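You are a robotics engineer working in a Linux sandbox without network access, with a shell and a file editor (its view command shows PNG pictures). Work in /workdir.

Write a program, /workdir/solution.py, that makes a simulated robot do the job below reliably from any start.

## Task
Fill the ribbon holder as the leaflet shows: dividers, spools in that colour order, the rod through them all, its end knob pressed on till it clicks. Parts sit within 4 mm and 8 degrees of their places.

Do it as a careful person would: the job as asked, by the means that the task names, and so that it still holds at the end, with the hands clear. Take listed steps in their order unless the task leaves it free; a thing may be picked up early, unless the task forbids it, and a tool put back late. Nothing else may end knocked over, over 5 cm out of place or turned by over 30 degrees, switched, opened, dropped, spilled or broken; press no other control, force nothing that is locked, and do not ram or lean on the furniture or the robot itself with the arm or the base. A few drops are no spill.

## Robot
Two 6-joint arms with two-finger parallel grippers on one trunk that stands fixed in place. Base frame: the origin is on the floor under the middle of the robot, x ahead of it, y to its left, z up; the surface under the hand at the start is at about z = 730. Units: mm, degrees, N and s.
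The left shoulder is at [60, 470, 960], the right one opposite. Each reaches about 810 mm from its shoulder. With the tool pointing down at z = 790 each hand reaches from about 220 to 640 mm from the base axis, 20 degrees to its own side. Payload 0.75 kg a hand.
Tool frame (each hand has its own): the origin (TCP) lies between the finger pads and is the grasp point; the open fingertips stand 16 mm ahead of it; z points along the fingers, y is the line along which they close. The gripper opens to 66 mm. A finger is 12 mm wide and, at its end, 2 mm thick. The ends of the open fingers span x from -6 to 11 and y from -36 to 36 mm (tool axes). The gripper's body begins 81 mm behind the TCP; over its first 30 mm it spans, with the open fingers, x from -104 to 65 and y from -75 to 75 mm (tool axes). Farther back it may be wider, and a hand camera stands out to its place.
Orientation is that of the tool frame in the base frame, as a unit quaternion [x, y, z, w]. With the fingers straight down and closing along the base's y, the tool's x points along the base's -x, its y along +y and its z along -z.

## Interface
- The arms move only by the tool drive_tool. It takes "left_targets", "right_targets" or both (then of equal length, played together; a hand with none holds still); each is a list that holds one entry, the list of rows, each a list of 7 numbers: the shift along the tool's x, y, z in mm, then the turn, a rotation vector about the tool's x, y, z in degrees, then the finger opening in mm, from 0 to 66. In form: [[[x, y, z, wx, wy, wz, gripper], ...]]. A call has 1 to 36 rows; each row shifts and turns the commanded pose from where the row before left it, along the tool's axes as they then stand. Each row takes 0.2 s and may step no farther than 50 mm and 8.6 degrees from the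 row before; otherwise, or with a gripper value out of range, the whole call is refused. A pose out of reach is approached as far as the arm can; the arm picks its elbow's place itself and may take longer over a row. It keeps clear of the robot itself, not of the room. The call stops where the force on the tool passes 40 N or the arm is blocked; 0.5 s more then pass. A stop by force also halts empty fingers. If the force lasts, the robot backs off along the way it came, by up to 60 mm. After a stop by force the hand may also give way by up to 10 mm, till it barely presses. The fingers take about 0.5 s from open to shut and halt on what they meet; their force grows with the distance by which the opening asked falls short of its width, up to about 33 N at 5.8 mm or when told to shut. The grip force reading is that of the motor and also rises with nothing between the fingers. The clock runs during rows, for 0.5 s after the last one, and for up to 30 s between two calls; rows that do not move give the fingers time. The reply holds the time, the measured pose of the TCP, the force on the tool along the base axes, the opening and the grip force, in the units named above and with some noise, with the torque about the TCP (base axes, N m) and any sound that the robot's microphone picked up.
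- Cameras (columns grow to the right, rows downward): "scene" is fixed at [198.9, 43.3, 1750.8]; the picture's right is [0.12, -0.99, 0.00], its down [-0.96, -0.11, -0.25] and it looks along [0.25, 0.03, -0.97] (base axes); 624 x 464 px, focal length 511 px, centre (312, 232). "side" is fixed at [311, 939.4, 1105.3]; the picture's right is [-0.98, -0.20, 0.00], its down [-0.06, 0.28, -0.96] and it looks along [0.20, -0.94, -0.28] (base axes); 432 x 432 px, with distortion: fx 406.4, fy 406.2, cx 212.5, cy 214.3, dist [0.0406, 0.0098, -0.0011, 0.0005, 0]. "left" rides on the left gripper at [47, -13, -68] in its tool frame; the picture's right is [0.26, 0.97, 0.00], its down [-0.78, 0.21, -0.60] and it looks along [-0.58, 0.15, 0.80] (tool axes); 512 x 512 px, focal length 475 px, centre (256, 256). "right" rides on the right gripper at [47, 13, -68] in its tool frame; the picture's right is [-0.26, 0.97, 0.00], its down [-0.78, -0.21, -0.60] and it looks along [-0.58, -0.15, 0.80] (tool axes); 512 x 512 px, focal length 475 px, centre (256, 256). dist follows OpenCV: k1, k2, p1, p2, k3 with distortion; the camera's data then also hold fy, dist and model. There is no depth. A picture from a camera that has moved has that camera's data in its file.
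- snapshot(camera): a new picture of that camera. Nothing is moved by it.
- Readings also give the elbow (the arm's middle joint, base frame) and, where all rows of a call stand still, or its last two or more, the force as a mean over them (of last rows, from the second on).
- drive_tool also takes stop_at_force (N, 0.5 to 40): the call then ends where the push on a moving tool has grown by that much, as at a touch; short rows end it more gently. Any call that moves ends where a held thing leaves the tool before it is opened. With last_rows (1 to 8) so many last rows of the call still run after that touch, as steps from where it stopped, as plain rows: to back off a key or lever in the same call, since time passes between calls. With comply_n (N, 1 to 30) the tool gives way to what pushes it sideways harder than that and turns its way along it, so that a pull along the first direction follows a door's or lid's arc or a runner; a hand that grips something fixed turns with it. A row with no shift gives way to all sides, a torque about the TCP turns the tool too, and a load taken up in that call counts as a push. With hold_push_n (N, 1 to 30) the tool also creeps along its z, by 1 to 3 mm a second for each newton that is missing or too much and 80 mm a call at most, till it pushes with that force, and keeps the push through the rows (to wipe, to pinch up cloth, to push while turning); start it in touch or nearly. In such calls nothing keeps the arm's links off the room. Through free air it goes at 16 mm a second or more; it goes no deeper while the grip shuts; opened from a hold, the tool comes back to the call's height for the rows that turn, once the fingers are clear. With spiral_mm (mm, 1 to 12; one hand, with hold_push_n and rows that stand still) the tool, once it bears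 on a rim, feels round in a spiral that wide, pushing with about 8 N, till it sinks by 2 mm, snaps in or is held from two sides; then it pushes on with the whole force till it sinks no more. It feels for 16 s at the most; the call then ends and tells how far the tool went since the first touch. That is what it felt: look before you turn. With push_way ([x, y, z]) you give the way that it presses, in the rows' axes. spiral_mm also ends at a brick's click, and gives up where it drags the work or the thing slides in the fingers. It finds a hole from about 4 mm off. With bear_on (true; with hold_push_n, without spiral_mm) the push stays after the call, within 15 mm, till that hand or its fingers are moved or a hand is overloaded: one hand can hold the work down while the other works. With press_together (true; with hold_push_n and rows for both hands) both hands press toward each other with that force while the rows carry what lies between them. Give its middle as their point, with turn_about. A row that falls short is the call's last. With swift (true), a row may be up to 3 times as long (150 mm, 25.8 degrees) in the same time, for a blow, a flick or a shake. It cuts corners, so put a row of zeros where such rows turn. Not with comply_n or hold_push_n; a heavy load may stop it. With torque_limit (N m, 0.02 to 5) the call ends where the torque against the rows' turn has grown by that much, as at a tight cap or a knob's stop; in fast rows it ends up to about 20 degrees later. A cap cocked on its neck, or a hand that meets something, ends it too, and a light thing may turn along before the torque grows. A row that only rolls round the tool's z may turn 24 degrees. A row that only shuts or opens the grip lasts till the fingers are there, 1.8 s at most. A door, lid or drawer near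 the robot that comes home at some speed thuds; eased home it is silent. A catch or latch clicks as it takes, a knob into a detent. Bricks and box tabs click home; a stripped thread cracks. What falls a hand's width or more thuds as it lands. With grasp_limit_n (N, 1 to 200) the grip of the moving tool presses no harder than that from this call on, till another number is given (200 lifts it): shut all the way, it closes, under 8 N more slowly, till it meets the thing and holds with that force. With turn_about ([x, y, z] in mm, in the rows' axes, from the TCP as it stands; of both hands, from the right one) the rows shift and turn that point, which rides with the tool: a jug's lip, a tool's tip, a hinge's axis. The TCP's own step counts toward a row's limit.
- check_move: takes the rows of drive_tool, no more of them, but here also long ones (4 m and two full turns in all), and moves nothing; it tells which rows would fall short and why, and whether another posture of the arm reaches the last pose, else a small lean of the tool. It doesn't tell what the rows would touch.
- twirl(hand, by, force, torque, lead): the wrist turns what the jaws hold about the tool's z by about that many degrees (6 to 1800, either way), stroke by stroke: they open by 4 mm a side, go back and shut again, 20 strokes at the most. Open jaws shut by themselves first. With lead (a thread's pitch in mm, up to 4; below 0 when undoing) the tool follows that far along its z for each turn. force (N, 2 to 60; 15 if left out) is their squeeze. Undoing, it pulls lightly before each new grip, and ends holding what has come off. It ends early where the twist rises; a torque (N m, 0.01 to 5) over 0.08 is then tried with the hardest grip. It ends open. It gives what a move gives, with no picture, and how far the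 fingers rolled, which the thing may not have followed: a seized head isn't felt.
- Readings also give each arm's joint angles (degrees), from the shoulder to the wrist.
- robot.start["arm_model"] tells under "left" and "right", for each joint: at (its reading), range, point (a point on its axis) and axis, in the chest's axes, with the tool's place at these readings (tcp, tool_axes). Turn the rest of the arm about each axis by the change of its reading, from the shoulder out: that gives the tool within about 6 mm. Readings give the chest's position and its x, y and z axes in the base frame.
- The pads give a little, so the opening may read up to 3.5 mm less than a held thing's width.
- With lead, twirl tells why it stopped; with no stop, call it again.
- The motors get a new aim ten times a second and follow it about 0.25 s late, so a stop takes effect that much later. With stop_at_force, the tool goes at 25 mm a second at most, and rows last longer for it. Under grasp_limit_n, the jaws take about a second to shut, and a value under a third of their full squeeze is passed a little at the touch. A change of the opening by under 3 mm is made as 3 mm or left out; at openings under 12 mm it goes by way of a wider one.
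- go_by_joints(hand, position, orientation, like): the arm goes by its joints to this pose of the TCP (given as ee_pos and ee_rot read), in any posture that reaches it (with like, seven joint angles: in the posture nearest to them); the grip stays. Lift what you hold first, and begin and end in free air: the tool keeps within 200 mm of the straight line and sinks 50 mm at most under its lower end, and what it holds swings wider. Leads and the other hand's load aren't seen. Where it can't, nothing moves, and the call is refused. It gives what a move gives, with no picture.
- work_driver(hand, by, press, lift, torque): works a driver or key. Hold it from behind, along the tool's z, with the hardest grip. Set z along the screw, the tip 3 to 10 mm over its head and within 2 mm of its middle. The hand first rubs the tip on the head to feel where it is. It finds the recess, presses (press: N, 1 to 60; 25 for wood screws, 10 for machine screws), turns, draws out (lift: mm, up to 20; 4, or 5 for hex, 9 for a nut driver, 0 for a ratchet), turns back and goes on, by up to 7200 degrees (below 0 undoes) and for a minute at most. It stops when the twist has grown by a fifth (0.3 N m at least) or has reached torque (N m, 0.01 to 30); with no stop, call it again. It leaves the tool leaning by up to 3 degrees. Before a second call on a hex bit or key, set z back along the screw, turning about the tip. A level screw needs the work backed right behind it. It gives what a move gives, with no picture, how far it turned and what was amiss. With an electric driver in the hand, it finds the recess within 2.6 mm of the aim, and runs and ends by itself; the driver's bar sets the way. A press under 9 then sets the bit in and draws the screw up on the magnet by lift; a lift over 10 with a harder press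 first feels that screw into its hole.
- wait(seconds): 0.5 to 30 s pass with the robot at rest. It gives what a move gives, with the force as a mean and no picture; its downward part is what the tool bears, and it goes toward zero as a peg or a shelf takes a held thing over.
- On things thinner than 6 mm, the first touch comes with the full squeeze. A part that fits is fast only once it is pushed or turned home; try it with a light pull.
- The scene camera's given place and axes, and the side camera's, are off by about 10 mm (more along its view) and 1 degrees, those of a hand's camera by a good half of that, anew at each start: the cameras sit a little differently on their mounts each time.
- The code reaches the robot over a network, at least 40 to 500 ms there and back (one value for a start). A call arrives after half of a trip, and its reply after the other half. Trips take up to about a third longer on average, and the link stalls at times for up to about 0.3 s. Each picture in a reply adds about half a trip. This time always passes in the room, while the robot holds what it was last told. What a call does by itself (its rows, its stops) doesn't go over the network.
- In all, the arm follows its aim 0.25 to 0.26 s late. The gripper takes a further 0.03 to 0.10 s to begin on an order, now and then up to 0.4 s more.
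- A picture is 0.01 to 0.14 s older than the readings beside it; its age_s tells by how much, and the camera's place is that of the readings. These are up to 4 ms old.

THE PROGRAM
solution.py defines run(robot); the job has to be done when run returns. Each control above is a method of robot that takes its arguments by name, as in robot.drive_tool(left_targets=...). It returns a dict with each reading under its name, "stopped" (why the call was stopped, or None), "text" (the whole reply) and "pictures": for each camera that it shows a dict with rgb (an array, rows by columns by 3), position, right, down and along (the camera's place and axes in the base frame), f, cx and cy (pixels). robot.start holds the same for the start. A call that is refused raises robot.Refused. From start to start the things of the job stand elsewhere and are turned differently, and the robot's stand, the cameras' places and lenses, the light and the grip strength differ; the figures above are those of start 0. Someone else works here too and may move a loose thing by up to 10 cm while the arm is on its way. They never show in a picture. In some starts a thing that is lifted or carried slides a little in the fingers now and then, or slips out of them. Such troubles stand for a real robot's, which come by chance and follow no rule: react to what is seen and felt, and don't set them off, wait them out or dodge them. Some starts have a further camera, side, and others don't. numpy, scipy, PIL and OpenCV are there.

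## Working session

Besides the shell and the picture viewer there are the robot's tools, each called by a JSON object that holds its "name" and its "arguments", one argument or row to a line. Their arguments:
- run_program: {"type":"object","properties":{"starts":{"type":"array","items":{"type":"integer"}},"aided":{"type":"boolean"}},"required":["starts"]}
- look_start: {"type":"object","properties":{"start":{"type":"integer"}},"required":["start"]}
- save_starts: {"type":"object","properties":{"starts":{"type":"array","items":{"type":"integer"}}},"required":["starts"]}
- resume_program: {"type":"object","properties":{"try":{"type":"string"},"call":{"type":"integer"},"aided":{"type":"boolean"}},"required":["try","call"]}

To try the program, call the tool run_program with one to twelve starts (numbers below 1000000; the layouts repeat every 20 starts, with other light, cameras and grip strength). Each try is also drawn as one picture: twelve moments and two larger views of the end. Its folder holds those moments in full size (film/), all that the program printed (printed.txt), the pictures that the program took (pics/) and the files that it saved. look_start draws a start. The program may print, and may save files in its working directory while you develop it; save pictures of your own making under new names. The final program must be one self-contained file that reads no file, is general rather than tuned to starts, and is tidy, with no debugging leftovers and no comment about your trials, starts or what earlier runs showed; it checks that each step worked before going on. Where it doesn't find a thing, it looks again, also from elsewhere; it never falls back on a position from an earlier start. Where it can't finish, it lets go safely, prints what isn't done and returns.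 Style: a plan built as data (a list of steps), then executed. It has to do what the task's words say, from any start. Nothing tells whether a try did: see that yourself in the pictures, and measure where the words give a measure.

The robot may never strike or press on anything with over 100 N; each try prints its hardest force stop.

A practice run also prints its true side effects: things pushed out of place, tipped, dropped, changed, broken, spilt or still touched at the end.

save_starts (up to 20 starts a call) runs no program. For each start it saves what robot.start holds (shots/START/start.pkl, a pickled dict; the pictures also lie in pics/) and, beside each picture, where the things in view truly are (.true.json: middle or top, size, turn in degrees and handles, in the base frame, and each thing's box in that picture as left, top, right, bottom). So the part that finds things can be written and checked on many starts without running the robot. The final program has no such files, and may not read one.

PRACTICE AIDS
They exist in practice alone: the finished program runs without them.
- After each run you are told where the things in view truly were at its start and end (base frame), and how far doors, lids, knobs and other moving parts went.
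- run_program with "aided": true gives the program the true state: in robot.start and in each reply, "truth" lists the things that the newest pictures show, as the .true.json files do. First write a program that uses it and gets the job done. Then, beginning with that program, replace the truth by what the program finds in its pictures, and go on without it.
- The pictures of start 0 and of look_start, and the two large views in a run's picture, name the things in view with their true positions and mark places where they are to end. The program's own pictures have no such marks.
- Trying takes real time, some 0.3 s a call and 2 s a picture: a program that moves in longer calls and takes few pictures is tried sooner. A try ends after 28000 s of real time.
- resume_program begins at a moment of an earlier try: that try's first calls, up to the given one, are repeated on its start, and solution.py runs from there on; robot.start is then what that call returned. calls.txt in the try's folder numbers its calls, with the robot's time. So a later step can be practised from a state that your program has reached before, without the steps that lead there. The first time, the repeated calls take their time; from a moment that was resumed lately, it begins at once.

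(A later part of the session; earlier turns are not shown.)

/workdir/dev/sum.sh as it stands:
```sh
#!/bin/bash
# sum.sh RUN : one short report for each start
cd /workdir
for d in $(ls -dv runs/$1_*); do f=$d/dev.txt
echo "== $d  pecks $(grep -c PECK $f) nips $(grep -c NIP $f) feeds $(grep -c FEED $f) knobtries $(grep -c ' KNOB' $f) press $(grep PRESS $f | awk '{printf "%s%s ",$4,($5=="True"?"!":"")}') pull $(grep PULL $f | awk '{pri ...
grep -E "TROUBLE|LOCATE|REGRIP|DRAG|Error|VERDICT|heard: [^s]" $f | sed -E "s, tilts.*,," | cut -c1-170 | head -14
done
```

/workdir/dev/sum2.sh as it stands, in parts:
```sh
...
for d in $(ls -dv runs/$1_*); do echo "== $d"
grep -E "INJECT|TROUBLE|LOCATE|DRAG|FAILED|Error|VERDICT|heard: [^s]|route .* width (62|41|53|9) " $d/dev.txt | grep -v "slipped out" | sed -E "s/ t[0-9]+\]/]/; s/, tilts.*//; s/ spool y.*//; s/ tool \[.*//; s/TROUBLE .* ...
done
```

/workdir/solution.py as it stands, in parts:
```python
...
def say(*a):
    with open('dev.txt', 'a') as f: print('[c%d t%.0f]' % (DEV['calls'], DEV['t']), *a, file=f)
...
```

{"name": "run_program", "arguments": {
  "starts": [312,313,314,315,316,317,318,319,320,321,322,323],
  "aided": true
}}

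```text
start 312: the program ran to its end; ended at 1088 s after 613 calls; force stops 0; side effects: none; picture: runs/067_start312/film.png
truly, at the start (base frame, mm): ribbon spool middle [380.0, 25.0, 765.0], turned 0.0 degrees; ribbon spool middle [380.0, -131.0, 765.0], turned 0.0 degrees; ribbon spool middle [380.0, -79.0, 765.0], turned 0.0 degrees; ribbon spool middle [380.0, 77.0, 765.0], turned 0.0 degrees; ribbon spool middle [380.0, -27.0, 765.0], turned 0.0 degrees; divider middle [530.0, -18.0, 759.0], turned -90.0 degrees; divider middle [530.0, -58.0, 759.0], turned -90.0 degrees; divider middle [530.0, -98.0, 759.0], turned -90.0 degrees; divider middle [530.0, -138.0, 759.0], turned -90.0 degrees; spool rod middle [360.0, 374.0, 757.0], turned -179.0 degrees; end knob middle [402.0, 276.0, 748.0], turned -127.0 degrees; ribbon work board middle [450.0, 172.0, 744.0], turned -90.0 degrees; ribbon holder middle [490.0, 172.0, 767.0], turned -90.0 degrees
truly, at the end (base frame, mm): ribbon spool middle [493.0, 225.0, 775.0], turned 178.0 degrees; ribbon spool middle [493.0, 198.0, 775.0], turned 0.0 degrees; ribbon spool middle [492.0, 168.0, 775.0], turned -179.0 degrees; ribbon spool middle [494.0, 141.0, 775.0], turned 1.0 degrees; ribbon spool middle [498.0, 112.0, 775.0], turned -179.0 degrees; divider middle [494.0, 211.0, 769.0], turned 91.0 degrees; divider middle [494.0, 183.0, 769.0], turned 91.0 degrees; divider middle [495.0, 155.0, 769.0], turned 91.0 degrees; divider middle [494.0, 127.0, 769.0], turned 91.0 degrees; spool rod middle [494.0, 173.0, 774.0], turned -163.0 degrees; end knob middle [496.0, 83.0, 774.0], turned 1.0 degrees; leaf pane middle [446.0, 658.0, 739.0], turned 0.0 degrees; leaf pane middle [444.0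, 742.0, 739.0], turned -94.0 degrees; leaf pane middle [552.0, 646.0, 739.0], turned 144.0 degrees; leaf pane middle [545.0, 724.0, 739.0], turned 38.0 degrees
The ribbon holder is filled.

start 313: the program ran to its end; ended at 814 s after 522 calls; force stops 0; side effects: none; picture: runs/067_start313/film.png
truly, at the start (base frame, mm): ribbon spool middle [330.0, 25.0, 765.0], turned 0.0 degrees; ribbon spool middle [330.0, -131.0, 765.0], turned 0.0 degrees; ribbon spool middle [330.0, -79.0, 765.0], turned 0.0 degrees; ribbon spool middle [330.0, 77.0, 765.0], turned 0.0 degrees; ribbon spool middle [330.0, -27.0, 765.0], turned 0.0 degrees; divider middle [480.0, -18.0, 759.0], turned -90.0 degrees; divider middle [480.0, -58.0, 759.0], turned -90.0 degrees; divider middle [480.0, -98.0, 759.0], turned -90.0 degrees; divider middle [480.0, -138.0, 759.0], turned -90.0 degrees; spool rod middle [310.0, 374.0, 757.0], turned -179.0 degrees; end knob middle [301.0, 180.0, 748.0], turned 78.0 degrees; ribbon work board middle [400.0, 172.0, 744.0], turned -90.0 degrees; ribbon holder middle [440.0, 172.0, 767.0], turned -90.0 degrees
truly, at the end (base frame, mm): ribbon spool middle [444.0, 229.0, 775.0], turned 179.0 degrees; ribbon spool middle [443.0, 201.0, 775.0], turned 179.0 degrees; ribbon spool middle [440.0, 173.0, 775.0], turned 179.0 degrees; ribbon spool middle [439.0, 145.0, 775.0], turned -1.0 degrees; ribbon spool middle [442.0, 117.0, 775.0], turned -180.0 degrees; divider middle [442.0, 215.0, 769.0], turned -91.0 degrees; divider middle [441.0, 187.0, 769.0], turned -91.0 degrees; divider middle [440.0, 159.0, 769.0], turned -91.0 degrees; divider middle [439.0, 131.0, 769.0], turned -91.0 degrees; spool rod middle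 [440.0, 177.0, 774.0], turned -165.0 degrees; end knob middle [439.0, 87.0, 774.0], turned 179.0 degrees; leaf pane middle [396.0, 658.0, 739.0], turned 0.0 degrees; leaf pane middle [394.0, 742.0, 739.0], turned -94.0 degrees; leaf pane middle [502.0, 646.0, 739.0], turned 144.0 degrees; leaf pane middle [495.0, 724.0, 739.0], turned 38.0 degrees; ribbon holder middle [441.0, 174.0, 767.0], turned -91.0 degrees
The ribbon holder is filled.

start 314: the program ran to its end; ended at 872 s after 502 calls; force stops 0; side effects: none; picture: runs/067_start314/film.png
truly, at the start (base frame, mm): ribbon spool middle [330.0, -125.0, 765.0], turned 0.0 degrees; ribbon spool middle [330.0, -281.0, 765.0], turned 0.0 degrees; ribbon spool middle [330.0, -229.0, 765.0], turned 0.0 degrees; ribbon spool middle [330.0, -73.0, 765.0], turned 0.0 degrees; ribbon spool middle [330.0, -177.0, 765.0], turned 0.0 degrees; divider middle [480.0, -168.0, 759.0], turned -90.0 degrees; divider middle [480.0, -208.0, 759.0], turned -90.0 degrees; divider middle [480.0, -248.0, 759.0], turned -90.0 degrees; divider middle [480.0, -288.0, 759.0], turned -90.0 degrees; spool rod middle [310.0, 224.0, 757.0], turned -179.0 degrees; end knob middle [320.0, 21.0, 748.0], turned 38.0 degrees; ribbon holder middle [440.0, 22.0, 767.0], turned -90.0 degrees; ribbon work board middle [400.0, 22.0, 744.0], turned -90.0 degrees; ribbon holder leaflet middle [741.0, 42.0, 863.0], turned -97.0 degrees
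truly, at the end (base frame, mm): ribbon spool middle [448.0, 77.0, 775.0], turned -4.0 degrees; ribbon spool middle [446.0, 48.0, 775.0], turned -4.0 degrees; ribbon spool middle [446.0, 22.0, 775.0], turned -4.0 degrees; ribbon spool middle [440.0, -7.0, 775.0], turned -4.0 degrees; ribbon spool middle [438.0, -35.0, 775.0], turned -6.0 degrees; divider middle [447.0, 64.0, 769.0], turned -94.0 degrees; divider middle [445.0, 36.0, 769.0], turned -94.0 degrees; divider middle [443.0, 7.0, 769.0], turned -94.0 degrees; divider middle [441.0, -20.0, 769.0], turned -94.0 degrees; spool rod middle [444.0, 25.0, 774.0], turned -168.0 degrees; end knob middle [437.0, -64.0, 774.0], turned 176.0 degrees; leaf pane middle [396.0, 508.0, 739.0], turned 0.0 degrees; leaf pane middle [502.0, 496.0, 739.0], turned 144.0 degrees
The ribbon holder is filled.

start 315: the program ran to its end; ended at 868 s after 528 calls; force stops 0; side effects: none; picture: runs/067_start315/film.png
truly, at the start (base frame, mm): ribbon spool middle [330.0, 25.0, 765.0], turned 0.0 degrees; ribbon spool middle [330.0, -131.0, 765.0], turned 0.0 degrees; ribbon spool middle [330.0, -79.0, 765.0], turned 0.0 degrees; ribbon spool middle [330.0, 77.0, 765.0], turned 0.0 degrees; ribbon spool middle [330.0, -27.0, 765.0], turned 0.0 degrees; divider middle [480.0, -18.0, 759.0], turned -90.0 degrees; divider middle [480.0, -58.0, 759.0], turned -90.0 degrees; divider middle [480.0, -98.0, 759.0], turned -90.0 degrees; divider middle [480.0, -138.0, 759.0], turned -90.0 degrees; spool rod middle [310.0, 374.0, 757.0], turned -179.0 degrees; end knob middle [357.0, 166.0, 748.0], turned 152.0 degrees; ribbon holder middle [440.0, 172.0, 767.0], turned -90.0 degrees; ribbon work board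 middle [400.0, 172.0, 744.0], turned -90.0 degrees; ribbon holder leaflet middle [716.0, 116.0, 863.0], turned -96.0 degrees
truly, at the end (base frame, mm): ribbon spool middle [440.0, 229.0, 775.0], turned -2.0 degrees; ribbon spool middle [438.0, 201.0, 775.0], turned -1.0 degrees; ribbon spool middle [436.0, 174.0, 775.0], turned 179.0 degrees; ribbon spool middle [436.0, 145.0, 775.0], turned -1.0 degrees; ribbon spool middle [440.0, 117.0, 775.0], turned -179.0 degrees; divider middle [440.0, 216.0, 769.0], turned -91.0 degrees; divider middle [440.0, 187.0, 769.0], turned -91.0 degrees; divider middle [439.0, 159.0, 769.0], turned -91.0 degrees; divider middle [438.0, 132.0, 769.0], turned 89.0 degrees; spool rod middle [439.0, 178.0, 774.0], turned -165.0 degrees; end knob middle [437.0, 88.0, 774.0], turned 179.0 degrees; leaf pane middle [394.0, 742.0, 739.0], turned -94.0 degrees; leaf pane middle [502.0, 646.0, 739.0], turned 144.0 degrees; leaf pane middle [495.0, 724.0, 739.0], turned 38.0 degrees; ribbon holder middle [439.0, 174.0, 767.0], turned -91.0 degrees; ribbon work board middle [400.0, 172.0, 744.0], turned -90.0 degrees
The ribbon holder is filled.

start 316: the program ran to its end; ended at 1093 s after 598 calls; force stops 0; side effects: none; picture: runs/067_start316/film.png
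truly, at the start (base frame, mm): ribbon spool middle [430.0, -25.0, 765.0], turned 0.0 degrees; ribbon spool middle [430.0, -181.0, 765.0], turned 0.0 degrees; ribbon spool middle [430.0, -129.0, 765.0], turned 0.0 degrees; ribbon spool middle [430.0, 27.0, 765.0], turned 0.0 degrees; ribbon spool middle [430.0, -77.0, 765.0], turned 0.0 degrees; divider middle [580.0, -68.0, 759.0], turned -90.0 degrees; divider middle [580.0, -108.0, 759.0], turned -90.0 degrees; divider middle [580.0, -148.0, 759.0], turned -90.0 degrees; divider middle [580.0, -188.0, 759.0], turned -90.0 degrees; spool rod middle [410.0, 324.0, 757.0], turned -179.0 degrees; end knob middle [454.0, 92.0, 748.0], turned -78.0 degrees; ribbon work board middle [500.0, 122.0, 744.0], turned -90.0 degrees; ribbon holder middle [540.0, 122.0, 767.0], turned -90.0 degrees
truly, at the end (base frame, mm): ribbon spool middle [537.0, 177.0, 775.0], turned -178.0 degrees; ribbon spool middle [542.0, 149.0, 775.0], turned 2.0 degrees; ribbon spool middle [541.0, 123.0, 775.0], turned 1.0 degrees; ribbon spool middle [543.0, 94.0, 775.0], turned 2.0 degrees; ribbon spool middle [543.0, 66.0, 775.0], turned 0.0 degrees; divider middle [539.0, 163.0, 769.0], turned -88.0 degrees; divider middle [540.0, 135.0, 769.0], turned -88.0 degrees; divider middle [541.0, 107.0, 769.0], turned -88.0 degrees; divider middle [542.0, 80.0, 769.0], turned -88.0 degrees; spool rod middle [541.0, 125.0, 774.0], turned -162.0 degrees; end knob middle [543.0, 36.0, 774.0], turned -178.0 degrees; leaf pane middle [496.0, 608.0, 739.0], turned 0.0 degrees; leaf pane middle [494.0, 692.0, 739.0], turned -94.0 degrees; leaf pane middle [602.0, 596.0, 739.0], turned 144.0 degrees
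The ribbon holder is filled.

start 317: the program ran to its end; ended at 902 s after 605 calls; force stops 0; side effects: none; picture: runs/067_start317/film.png
truly, at the start (base frame, mm): ribbon spool middle [380.0, -25.0, 765.0], turned 0.0 degrees; ribbon spool middle [380.0, -181.0, 765.0], turned 0.0 degrees; ribbon spool middle [380.0, -129.0, 765.0], turned 0.0 degrees; ribbon spool middle [380.0, 27.0, 765.0], turned 0.0 degrees; ribbon spool middle [380.0, -77.0, 765.0], turned 0.0 degrees; divider middle [530.0, -68.0, 759.0], turned -90.0 degrees; divider middle [530.0, -108.0, 759.0], turned -90.0 degrees; divider middle [530.0, -148.0, 759.0], turned -90.0 degrees; divider middle [530.0, -188.0, 759.0], turned -90.0 degrees; spool rod middle [360.0, 324.0, 757.0], turned -179.0 degrees; end knob middle [428.0, 138.0, 749.0], turned 105.0 degrees; ribbon work board middle [450.0, 122.0, 744.0], turned -90.0 degrees; ribbon holder middle [490.0, 122.0, 767.0], turned -90.0 degrees
truly, at the end (base frame, mm): ribbon spool middle [489.0, 179.0, 775.0], turned -180.0 degrees; ribbon spool middle [492.0, 151.0, 775.0], turned 1.0 degrees; ribbon spool middle [492.0, 122.0, 775.0], turned 0.0 degrees; ribbon spool middle [494.0, 94.0, 775.0], turned -179.0 degrees; ribbon spool middle [493.0, 65.0, 775.0], turned -180.0 degrees; divider middle [491.0, 163.0, 769.0], turned -89.0 degrees; divider middle [492.0, 135.0, 769.0], turned -89.0 degrees; divider middle [492.0, 107.0, 769.0], turned -89.0 degrees; divider middle [492.0, 79.0, 769.0], turned -89.0 degrees; spool rod middle [490.0, 125.0, 774.0], turned -163.0 degrees; end knob middle [492.0, 36.0, 774.0], turned -179.0 degrees
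The ribbon holder is filled.

start 318: the program ran to its end; ended at 925 s after 575 calls; force stops 0; side effects: none; picture: runs/067_start318/film.png
truly, at the start (base frame, mm): ribbon spool middle [330.0, 25.0, 765.0], turned 0.0 degrees; ribbon spool middle [330.0, -131.0, 765.0], turned 0.0 degrees; ribbon spool middle [330.0, -79.0, 765.0], turned 0.0 degrees; ribbon spool middle [330.0, 77.0, 765.0], turned 0.0 degrees; ribbon spool middle [330.0, -27.0, 765.0], turned 0.0 degrees; divider middle [480.0, -18.0, 759.0], turned -90.0 degrees; divider middle [480.0, -58.0, 759.0], turned -90.0 degrees; divider middle [480.0, -98.0, 759.0], turned -90.0 degrees; divider middle [480.0, -138.0, 759.0], turned -90.0 degrees; spool rod middle [310.0, 374.0, 757.0], turned -179.0 degrees; end knob middle [360.0, 193.0, 748.0], turned -172.0 degrees; ribbon holder middle [440.0, 172.0, 767.0], turned -90.0 degrees; ribbon work board middle [400.0, 172.0, 744.0], turned -90.0 degrees; ribbon holder leaflet middle [739.0, 223.0, 863.0], turned -84.0 degrees
truly, at the end (base frame, mm): ribbon spool middle [443.0, 231.0, 775.0], turned -5.0 degrees; ribbon spool middle [442.0, 203.0, 775.0], turned 0.0 degrees; ribbon spool middle [443.0, 173.0, 775.0], turned 179.0 degrees; ribbon spool middle [441.0, 147.0, 775.0], turned -1.0 degrees; ribbon spool middle [445.0, 120.0, 775.0], turned 180.0 degrees; divider middle [444.0, 217.0, 769.0], turned -90.0 degrees; divider middle [443.0, 188.0, 769.0], turned 90.0 degrees; divider middle [443.0, 161.0, 769.0], turned -90.0 degrees; divider middle [443.0, 132.0, 769.0], turned 90.0 degrees; spool rod middle [443.0, 179.0, 774.0], turned -164.0 degrees; end knob middle [442.0, 89.0, 774.0], turned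 0.0 degrees; leaf pane middle [396.0, 658.0, 739.0], turned 0.0 degrees; leaf pane middle [501.0, 647.0, 739.0], turned 144.0 degrees; leaf pane middle [393.0, 742.0, 739.0], turned -94.0 degrees; leaf pane middle [494.0, 724.0, 739.0], turned 38.0 degrees; ribbon holder middle [443.0, 175.0, 767.0], turned -90.0 degrees
The ribbon holder is filled.

start 319: the program ran to its end; ended at 925 s after 616 calls; force stops 0; side effects: none; picture: runs/067_start319/film.png
truly, at the start (base frame, mm): ribbon spool middle [330.0, 25.0, 765.0], turned 0.0 degrees; ribbon spool middle [330.0, -131.0, 765.0], turned 0.0 degrees; ribbon spool middle [330.0, -79.0, 765.0], turned 0.0 degrees; ribbon spool middle [330.0, 77.0, 765.0], turned 0.0 degrees; ribbon spool middle [330.0, -27.0, 765.0], turned 0.0 degrees; divider middle [480.0, -18.0, 759.0], turned -90.0 degrees; divider middle [480.0, -58.0, 759.0], turned -90.0 degrees; divider middle [480.0, -98.0, 759.0], turned -90.0 degrees; divider middle [480.0, -138.0, 759.0], turned -90.0 degrees; spool rod middle [310.0, 374.0, 757.0], turned -179.0 degrees; end knob middle [297.0, 167.0, 748.0], turned 150.0 degrees; ribbon holder middle [440.0, 172.0, 767.0], turned -90.0 degrees; ribbon work board middle [400.0, 172.0, 744.0], turned -90.0 degrees; ribbon holder leaflet middle [711.0, 131.0, 863.0], turned -85.0 degrees
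truly, at the end (base frame, mm): ribbon spool middle [441.0, 231.0, 775.0], turned -180.0 degrees; ribbon spool middle [438.0, 201.0, 775.0], turned -1.0 degrees; ribbon spool middle [438.0, 174.0, 775.0], turned -179.0 degrees; ribbon spool middle [437.0, 146.0, 775.0], turned 1.0 degrees; ribbon spool middle [441.0, 117.0, 775.0], turned 179.0 degrees; divider middle [440.0, 216.0, 769.0], turned -89.0 degrees; divider middle [440.0, 188.0, 769.0], turned -89.0 degrees; divider middle [440.0, 161.0, 769.0], turned -89.0 degrees; divider middle [440.0, 132.0, 769.0], turned 91.0 degrees; spool rod middle [440.0, 178.0, 774.0], turned -163.0 degrees; end knob middle [441.0, 88.0, 774.0], turned 1.0 degrees; leaf pane middle [396.0, 658.0, 739.0], turned 0.0 degrees; leaf pane middle [394.0, 742.0, 739.0], turned -94.0 degrees; leaf pane middle [502.0, 646.0, 739.0], turned 144.0 degrees; leaf pane middle [495.0, 724.0, 739.0], turned 38.0 degrees; ribbon holder middle [440.0, 174.0, 767.0], turned -89.0 degrees
The ribbon holder is filled.

start 320: the program ran to its end; ended at 1005 s after 675 calls; force stops 0; side effects: none; picture: runs/067_start320/film.png
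truly, at the start (base frame, mm): ribbon spool middle [380.0, -25.0, 765.0], turned 0.0 degrees; ribbon spool middle [380.0, -181.0, 765.0], turned 0.0 degrees; ribbon spool middle [380.0, -129.0, 765.0], turned 0.0 degrees; ribbon spool middle [380.0, 27.0, 765.0], turned 0.0 degrees; ribbon spool middle [380.0, -77.0, 765.0], turned 0.0 degrees; divider middle [530.0, -68.0, 759.0], turned -90.0 degrees; divider middle [530.0, -108.0, 759.0], turned -90.0 degrees; divider middle [530.0, -148.0, 759.0], turned -90.0 degrees; divider middle [530.0, -188.0, 759.0], turned -90.0 degrees; spool rod middle [360.0, 324.0, 757.0], turned -179.0 degrees; end knob middle [346.0, 133.0, 748.0], turned 7.0 degrees; ribbon work board middle [450.0, 122.0, 744.0], turned -90.0 degrees; ribbon holder middle [490.0, 122.0, 767.0], turned -90.0 degrees
truly, at the end (base frame, mm): ribbon spool middle [485.0, 181.0, 775.0], turned -180.0 degrees; ribbon spool middle [489.0, 153.0, 775.0], turned 0.0 degrees; ribbon spool middle [487.0, 126.0, 775.0], turned 0.0 degrees; ribbon spool middle [489.0, 98.0, 775.0], turned -179.0 degrees; ribbon spool middle [487.0, 70.0, 775.0], turned -179.0 degrees; divider middle [488.0, 167.0, 769.0], turned -90.0 degrees; divider middle [488.0, 140.0, 769.0], turned -90.0 degrees; divider middle [489.0, 111.0, 769.0], turned -90.0 degrees; divider middle [489.0, 83.0, 769.0], turned -90.0 degrees; spool rod middle [488.0, 129.0, 774.0], turned -163.0 degrees; end knob middle [489.0, 39.0, 774.0], turned -179.0 degrees; leaf pane middle [446.0, 608.0, 739.0], turned 0.0 degrees; leaf pane middle [444.0, 692.0, 739.0], turned -94.0 degrees; leaf pane middle [552.0, 596.0, 739.0], turned 144.0 degrees; leaf pane middle [545.0, 674.0, 739.0], turned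 38.0 degrees
Trying to lay the yellow spool in its bay: the yellow spool is not where it was expected.
The ribbon holder is filled.

start 321: the program ran to its end; ended at 833 s after 530 calls; force stops 0; side effects: none; picture: runs/067_start321/film.png
truly, at the start (base frame, mm): ribbon spool middle [330.0, 25.0, 765.0], turned 0.0 degrees; ribbon spool middle [330.0, -131.0, 765.0], turned 0.0 degrees; ribbon spool middle [330.0, -79.0, 765.0], turned 0.0 degrees; ribbon spool middle [330.0, 77.0, 765.0], turned 0.0 degrees; ribbon spool middle [330.0, -27.0, 765.0], turned 0.0 degrees; divider middle [480.0, -18.0, 759.0], turned -90.0 degrees; divider middle [480.0, -58.0, 759.0], turned -90.0 degrees; divider middle [480.0, -98.0, 759.0], turned -90.0 degrees; divider middle [480.0, -138.0, 759.0], turned -90.0 degrees; spool rod middle [310.0, 374.0, 757.0], turned -179.0 degrees; end knob middle [325.0, 231.0, 748.0], turned 84.0 degrees; ribbon holder middle [440.0, 172.0, 767.0], turned -90.0 degrees; ribbon work board middle [400.0, 172.0, 744.0], turned -90.0 degrees; ribbon holder leaflet middle [722.0, 95.0, 863.0], turned -88.0 degrees
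truly, at the end (base frame, mm): ribbon spool middle [445.0, 226.0, 775.0], turned 179.0 degrees; ribbon spool middle [441.0, 199.0, 775.0], turned -2.0 degrees; ribbon spool middle [441.0, 172.0, 775.0], turned 180.0 degrees; ribbon spool middle [440.0, 143.0, 775.0], turned 0.0 degrees; ribbon spool middle [446.0, 113.0, 775.0], turned 180.0 degrees; divider middle [444.0, 213.0, 769.0], turned -90.0 degrees; divider middle [443.0, 185.0, 769.0], turned 90.0 degrees; divider middle [443.0, 157.0, 769.0], turned 90.0 degrees; divider middle [443.0, 129.0, 769.0], turned 90.0 degrees; spool rod middle [443.0, 175.0, 774.0], turned -164.0 degrees; end knob middle [443.0, 86.0, 774.0], turned -180.0 degrees; leaf pane middle [396.0, 658.0, 739.0], turned 0.0 degrees; leaf pane middle [394.0, 742.0, 739.0], turned -94.0 degrees; leaf pane middle [502.0, 646.0, 739.0], turned 144.0 degrees; leaf pane middle [495.0, 724.0, 739.0], turned 38.0 degrees; ribbon work board middle [400.0, 172.0, 744.0], turned -90.0 degrees
The ribbon holder is filled.

start 322: the program ran to its end; ended at 898 s after 616 calls; force stops 0; side effects: none; picture: runs/067_start322/film.png
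truly, at the start (base frame, mm): ribbon spool middle [380.0, -25.0, 765.0], turned 0.0 degrees; ribbon spool middle [380.0, -181.0, 765.0], turned 0.0 degrees; ribbon spool middle [380.0, -129.0, 765.0], turned 0.0 degrees; ribbon spool middle [380.0, 27.0, 765.0], turned 0.0 degrees; ribbon spool middle [380.0, -77.0, 765.0], turned 0.0 degrees; divider middle [530.0, -68.0, 759.0], turned -90.0 degrees; divider middle [530.0, -108.0, 759.0], turned -90.0 degrees; divider middle [530.0, -148.0, 759.0], turned -90.0 degrees; divider middle [530.0, -188.0, 759.0], turned -90.0 degrees; spool rod middle [360.0, 324.0, 757.0], turned -179.0 degrees; end knob middle [407.0, 85.0, 748.0], turned 68.0 degrees; ribbon holder middle [490.0, 122.0, 767.0], turned -90.0 degrees; ribbon work board middle [450.0, 122.0, 744.0], turned -90.0 degrees
truly, at the end (base frame, mm): ribbon spool middle [491.0, 179.0, 775.0], turned 178.0 degrees; ribbon spool middle [492.0, 150.0, 775.0], turned -1.0 degrees; ribbon spool middle [491.0, 124.0, 775.0], turned -1.0 degrees; ribbon spool middle [493.0, 94.0, 775.0], turned 179.0 degrees; ribbon spool middle [489.0, 66.0, 775.0], turned 178.0 degrees; divider middle [491.0, 165.0, 769.0], turned -91.0 degrees; divider middle [491.0, 137.0, 769.0], turned -91.0 degrees; divider middle [491.0, 110.0, 769.0], turned -91.0 degrees; divider middle [490.0, 81.0, 769.0], turned -91.0 degrees; spool rod middle [490.0, 127.0, 774.0], turned -165.0 degrees; end knob middle [489.0, 38.0, 774.0], turned 179.0 degrees; leaf pane middle [446.0, 608.0, 739.0], turned 0.0 degrees; leaf pane middle [443.0, 692.0, 739.0], turned -94.0 degrees; leaf pane middle [551.0, 597.0, 739.0], turned 144.0 degrees; leaf pane middle [544.0, 674.0, 739.0], turned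 38.0 degrees
The ribbon holder is filled.

start 323: the program ran to its end; ended at 682 s after 455 calls; force stops 0; side effects: none; picture: runs/067_start323/film.png
truly, at the start (base frame, mm): ribbon spool middle [330.0, -125.0, 765.0], turned 0.0 degrees; ribbon spool middle [330.0, -281.0, 765.0], turned 0.0 degrees; ribbon spool middle [330.0, -229.0, 765.0], turned 0.0 degrees; ribbon spool middle [330.0, -73.0, 765.0], turned 0.0 degrees; ribbon spool middle [330.0, -177.0, 765.0], turned 0.0 degrees; divider middle [480.0, -168.0, 759.0], turned -90.0 degrees; divider middle [480.0, -208.0, 759.0], turned -90.0 degrees; divider middle [480.0, -248.0, 759.0], turned -90.0 degrees; divider middle [480.0, -288.0, 759.0], turned -90.0 degrees; spool rod middle [310.0, 224.0, 757.0], turned -179.0 degrees; end knob middle [354.0, -19.0, 748.0], turned -73.0 degrees; ribbon holder middle [440.0, 22.0, 767.0], turned -90.0 degrees; ribbon work board middle [400.0, 22.0, 744.0], turned -90.0 degrees; ribbon holder leaflet middle [738.0, 3.0, 863.0], turned -103.0 degrees
truly, at the end (base frame, mm): ribbon spool middle [439.0, 81.0, 775.0], turned -1.0 degrees; ribbon spool middle [442.0, 53.0, 775.0], turned -1.0 degrees; ribbon spool middle [442.0, 24.0, 775.0], turned -2.0 degrees; ribbon spool middle [437.0, -3.0, 775.0], turned -1.0 degrees; ribbon spool middle [438.0, -32.0, 775.0], turned -1.0 degrees; divider middle [441.0, 67.0, 769.0], turned -91.0 degrees; divider middle [440.0, 39.0, 769.0], turned -91.0 degrees; divider middle [439.0, 11.0, 769.0], turned -91.0 degrees; divider middle [439.0, -17.0, 769.0], turned -91.0 degrees; spool rod middle [440.0, 28.0, 774.0], turned -164.0 degrees; end knob middle [439.0, -61.0, 774.0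], turned 180.0 degrees; leaf pane middle [396.0, 508.0, 739.0], turned 0.0 degrees; leaf pane middle [394.0, 592.0, 739.0], turned -94.0 degrees; leaf pane middle [502.0, 496.0, 739.0], turned 144.0 degrees; leaf pane middle [495.0, 574.0, 739.0], turned 38.0 degrees; large silicone mat middle [510.0, 760.0, 731.0], turned -90.0 degrees
The ribbon holder is filled.
```

```bash
cd /workdir && dev/sum.sh 067 | sed -E 's/ spool y.*//' | cut -c1-150
```

```text
== runs/067_start312  pecks 7 nips 2 feeds 19 knobtries 1 press 15 18 21 24!  pull -0.3  holder [ 4.9 -2.6  0.8  0.   0.  -0.1]
[c613 t1087] VERDICT div 1.3 spool 2.7
== runs/067_start313  pecks 7 nips 0 feeds 20 knobtries 1 press 15!  pull -0.1  holder [ 2.   4.3  0.8  0.   0.  -1.8]
[c522 t814] VERDICT div 1.1 spool 2.9
== runs/067_start314  pecks 6 nips 2 feeds 20 knobtries 2 press 15 18!  pull -0.1  holder [ 5.3  0.6  0.8  0.   0.  -5.2]
[c502 t871] VERDICT div 0.9 spool 2.1
== runs/067_start315  pecks 6 nips 0 feeds 20 knobtries 1 press 15 18!  pull 0.2  holder [ 0.4  2.   0.8  0.   0.  -2.3]
[c528 t867] VERDICT div 0.8 spool 3.3
== runs/067_start316  pecks 7 nips 0 feeds 21 knobtries 1 press 15 18 21 24 27!  pull -0.4  holder [1.8 0.1 0.8 0.  0.  1. ]
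[c41 t71] REGRIP divider 1 3.2
[c598 t1092] VERDICT div 1.1 spool 2.3
== runs/067_start317  pecks 4 nips 2 feeds 20 knobtries 1 press 15 18 21!  pull -0.2  holder [ 2.5 -0.1  0.8  0.   0.  -0.4]
[c605 t902] VERDICT div 0.9 spool 2.6
== runs/067_start318  pecks 4 nips 2 feeds 19 knobtries 1 press 15 18 21 24!  pull -0.4  holder [ 4.6  3.4  0.8  0.   0.  -1.2]
[c179 t309] REGRIP divider 4 3.0
[c575 t924] VERDICT div 0.8 spool 2.8
== runs/067_start319  pecks 6 nips 3 feeds 20 knobtries 1 press 15 18 21 24!  pull -0.1  holder [ 1.6  5.5  0.8  0.   0.  -0.5]
[c616 t925] VERDICT div 0.9 spool 3.4
== runs/067_start320  pecks 8 nips 5 feeds 22 knobtries 1 press 15 18!  pull 0.2  holder [-0.7  4.2  0.8  0.   0.  -0.4]
[c332 t503] TROUBLE lay the yellow spool in its bay the yellow spool is not where it was expected
[c337 t515] LOCATE yellow spool [-194.8 -108.1   15. ] [-196.8 -100.    27.     0.     0.     0.2] 139 0.96 0.0
[c675 t1005] VERDICT div 1.0 spool 2.9
== runs/067_start321  pecks 4 nips 0 feeds 21 knobtries 1 press 15!  pull -0.3  holder [ 3.7 -0.8  0.8  0.   0.  -0.9]
[c530 t833] VERDICT div 0.9 spool 3.4
== runs/067_start322  pecks 4 nips 3 feeds 24 knobtries 1 press 15!  pull -0.5  holder [ 2.   1.9  0.8  0.   0.  -2. ]
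[c92 t133] REGRIP divider 2 2.9
[c616 t898] VERDICT div 1.0 spool 2.9
== runs/067_start323  pecks 4 nips 0 feeds 21 knobtries 1 press 15 18 21!  pull -0.7  holder [ 0.3  5.6  0.8  0.   0.  -1.3]
[c455 t682] VERDICT div 0.9 spool 2.5
```

```bash
cd /workdir && ls -d runs/06[6-9]* | tr '\n' ' '; echo; grep -c "say(" solution.py; (for f in src/[1-9]_*.py; do [ $f != src/1_shapes.py ] && echo; cat $f; done) | grep -v '#dev$' | cmp - final_066.py && echo "src == final_066"
```

```text
runs/066_start300 runs/066_start301 runs/066_start302 runs/066_start303 runs/066_start304 runs/066_start305 runs/066_start306 runs/066_start307 runs/066_start308 runs/066_start309 runs/066_start310 runs/066_start311 runs/067_start312 runs/067_start313 runs/067_start314 runs/067_start315 runs/067_start316 runs/067_start317 runs/067_start318 runs/067_start319 runs/067_start320 runs/067_start321 runs/067_start322 runs/067_start323 
40
src == final_066
```

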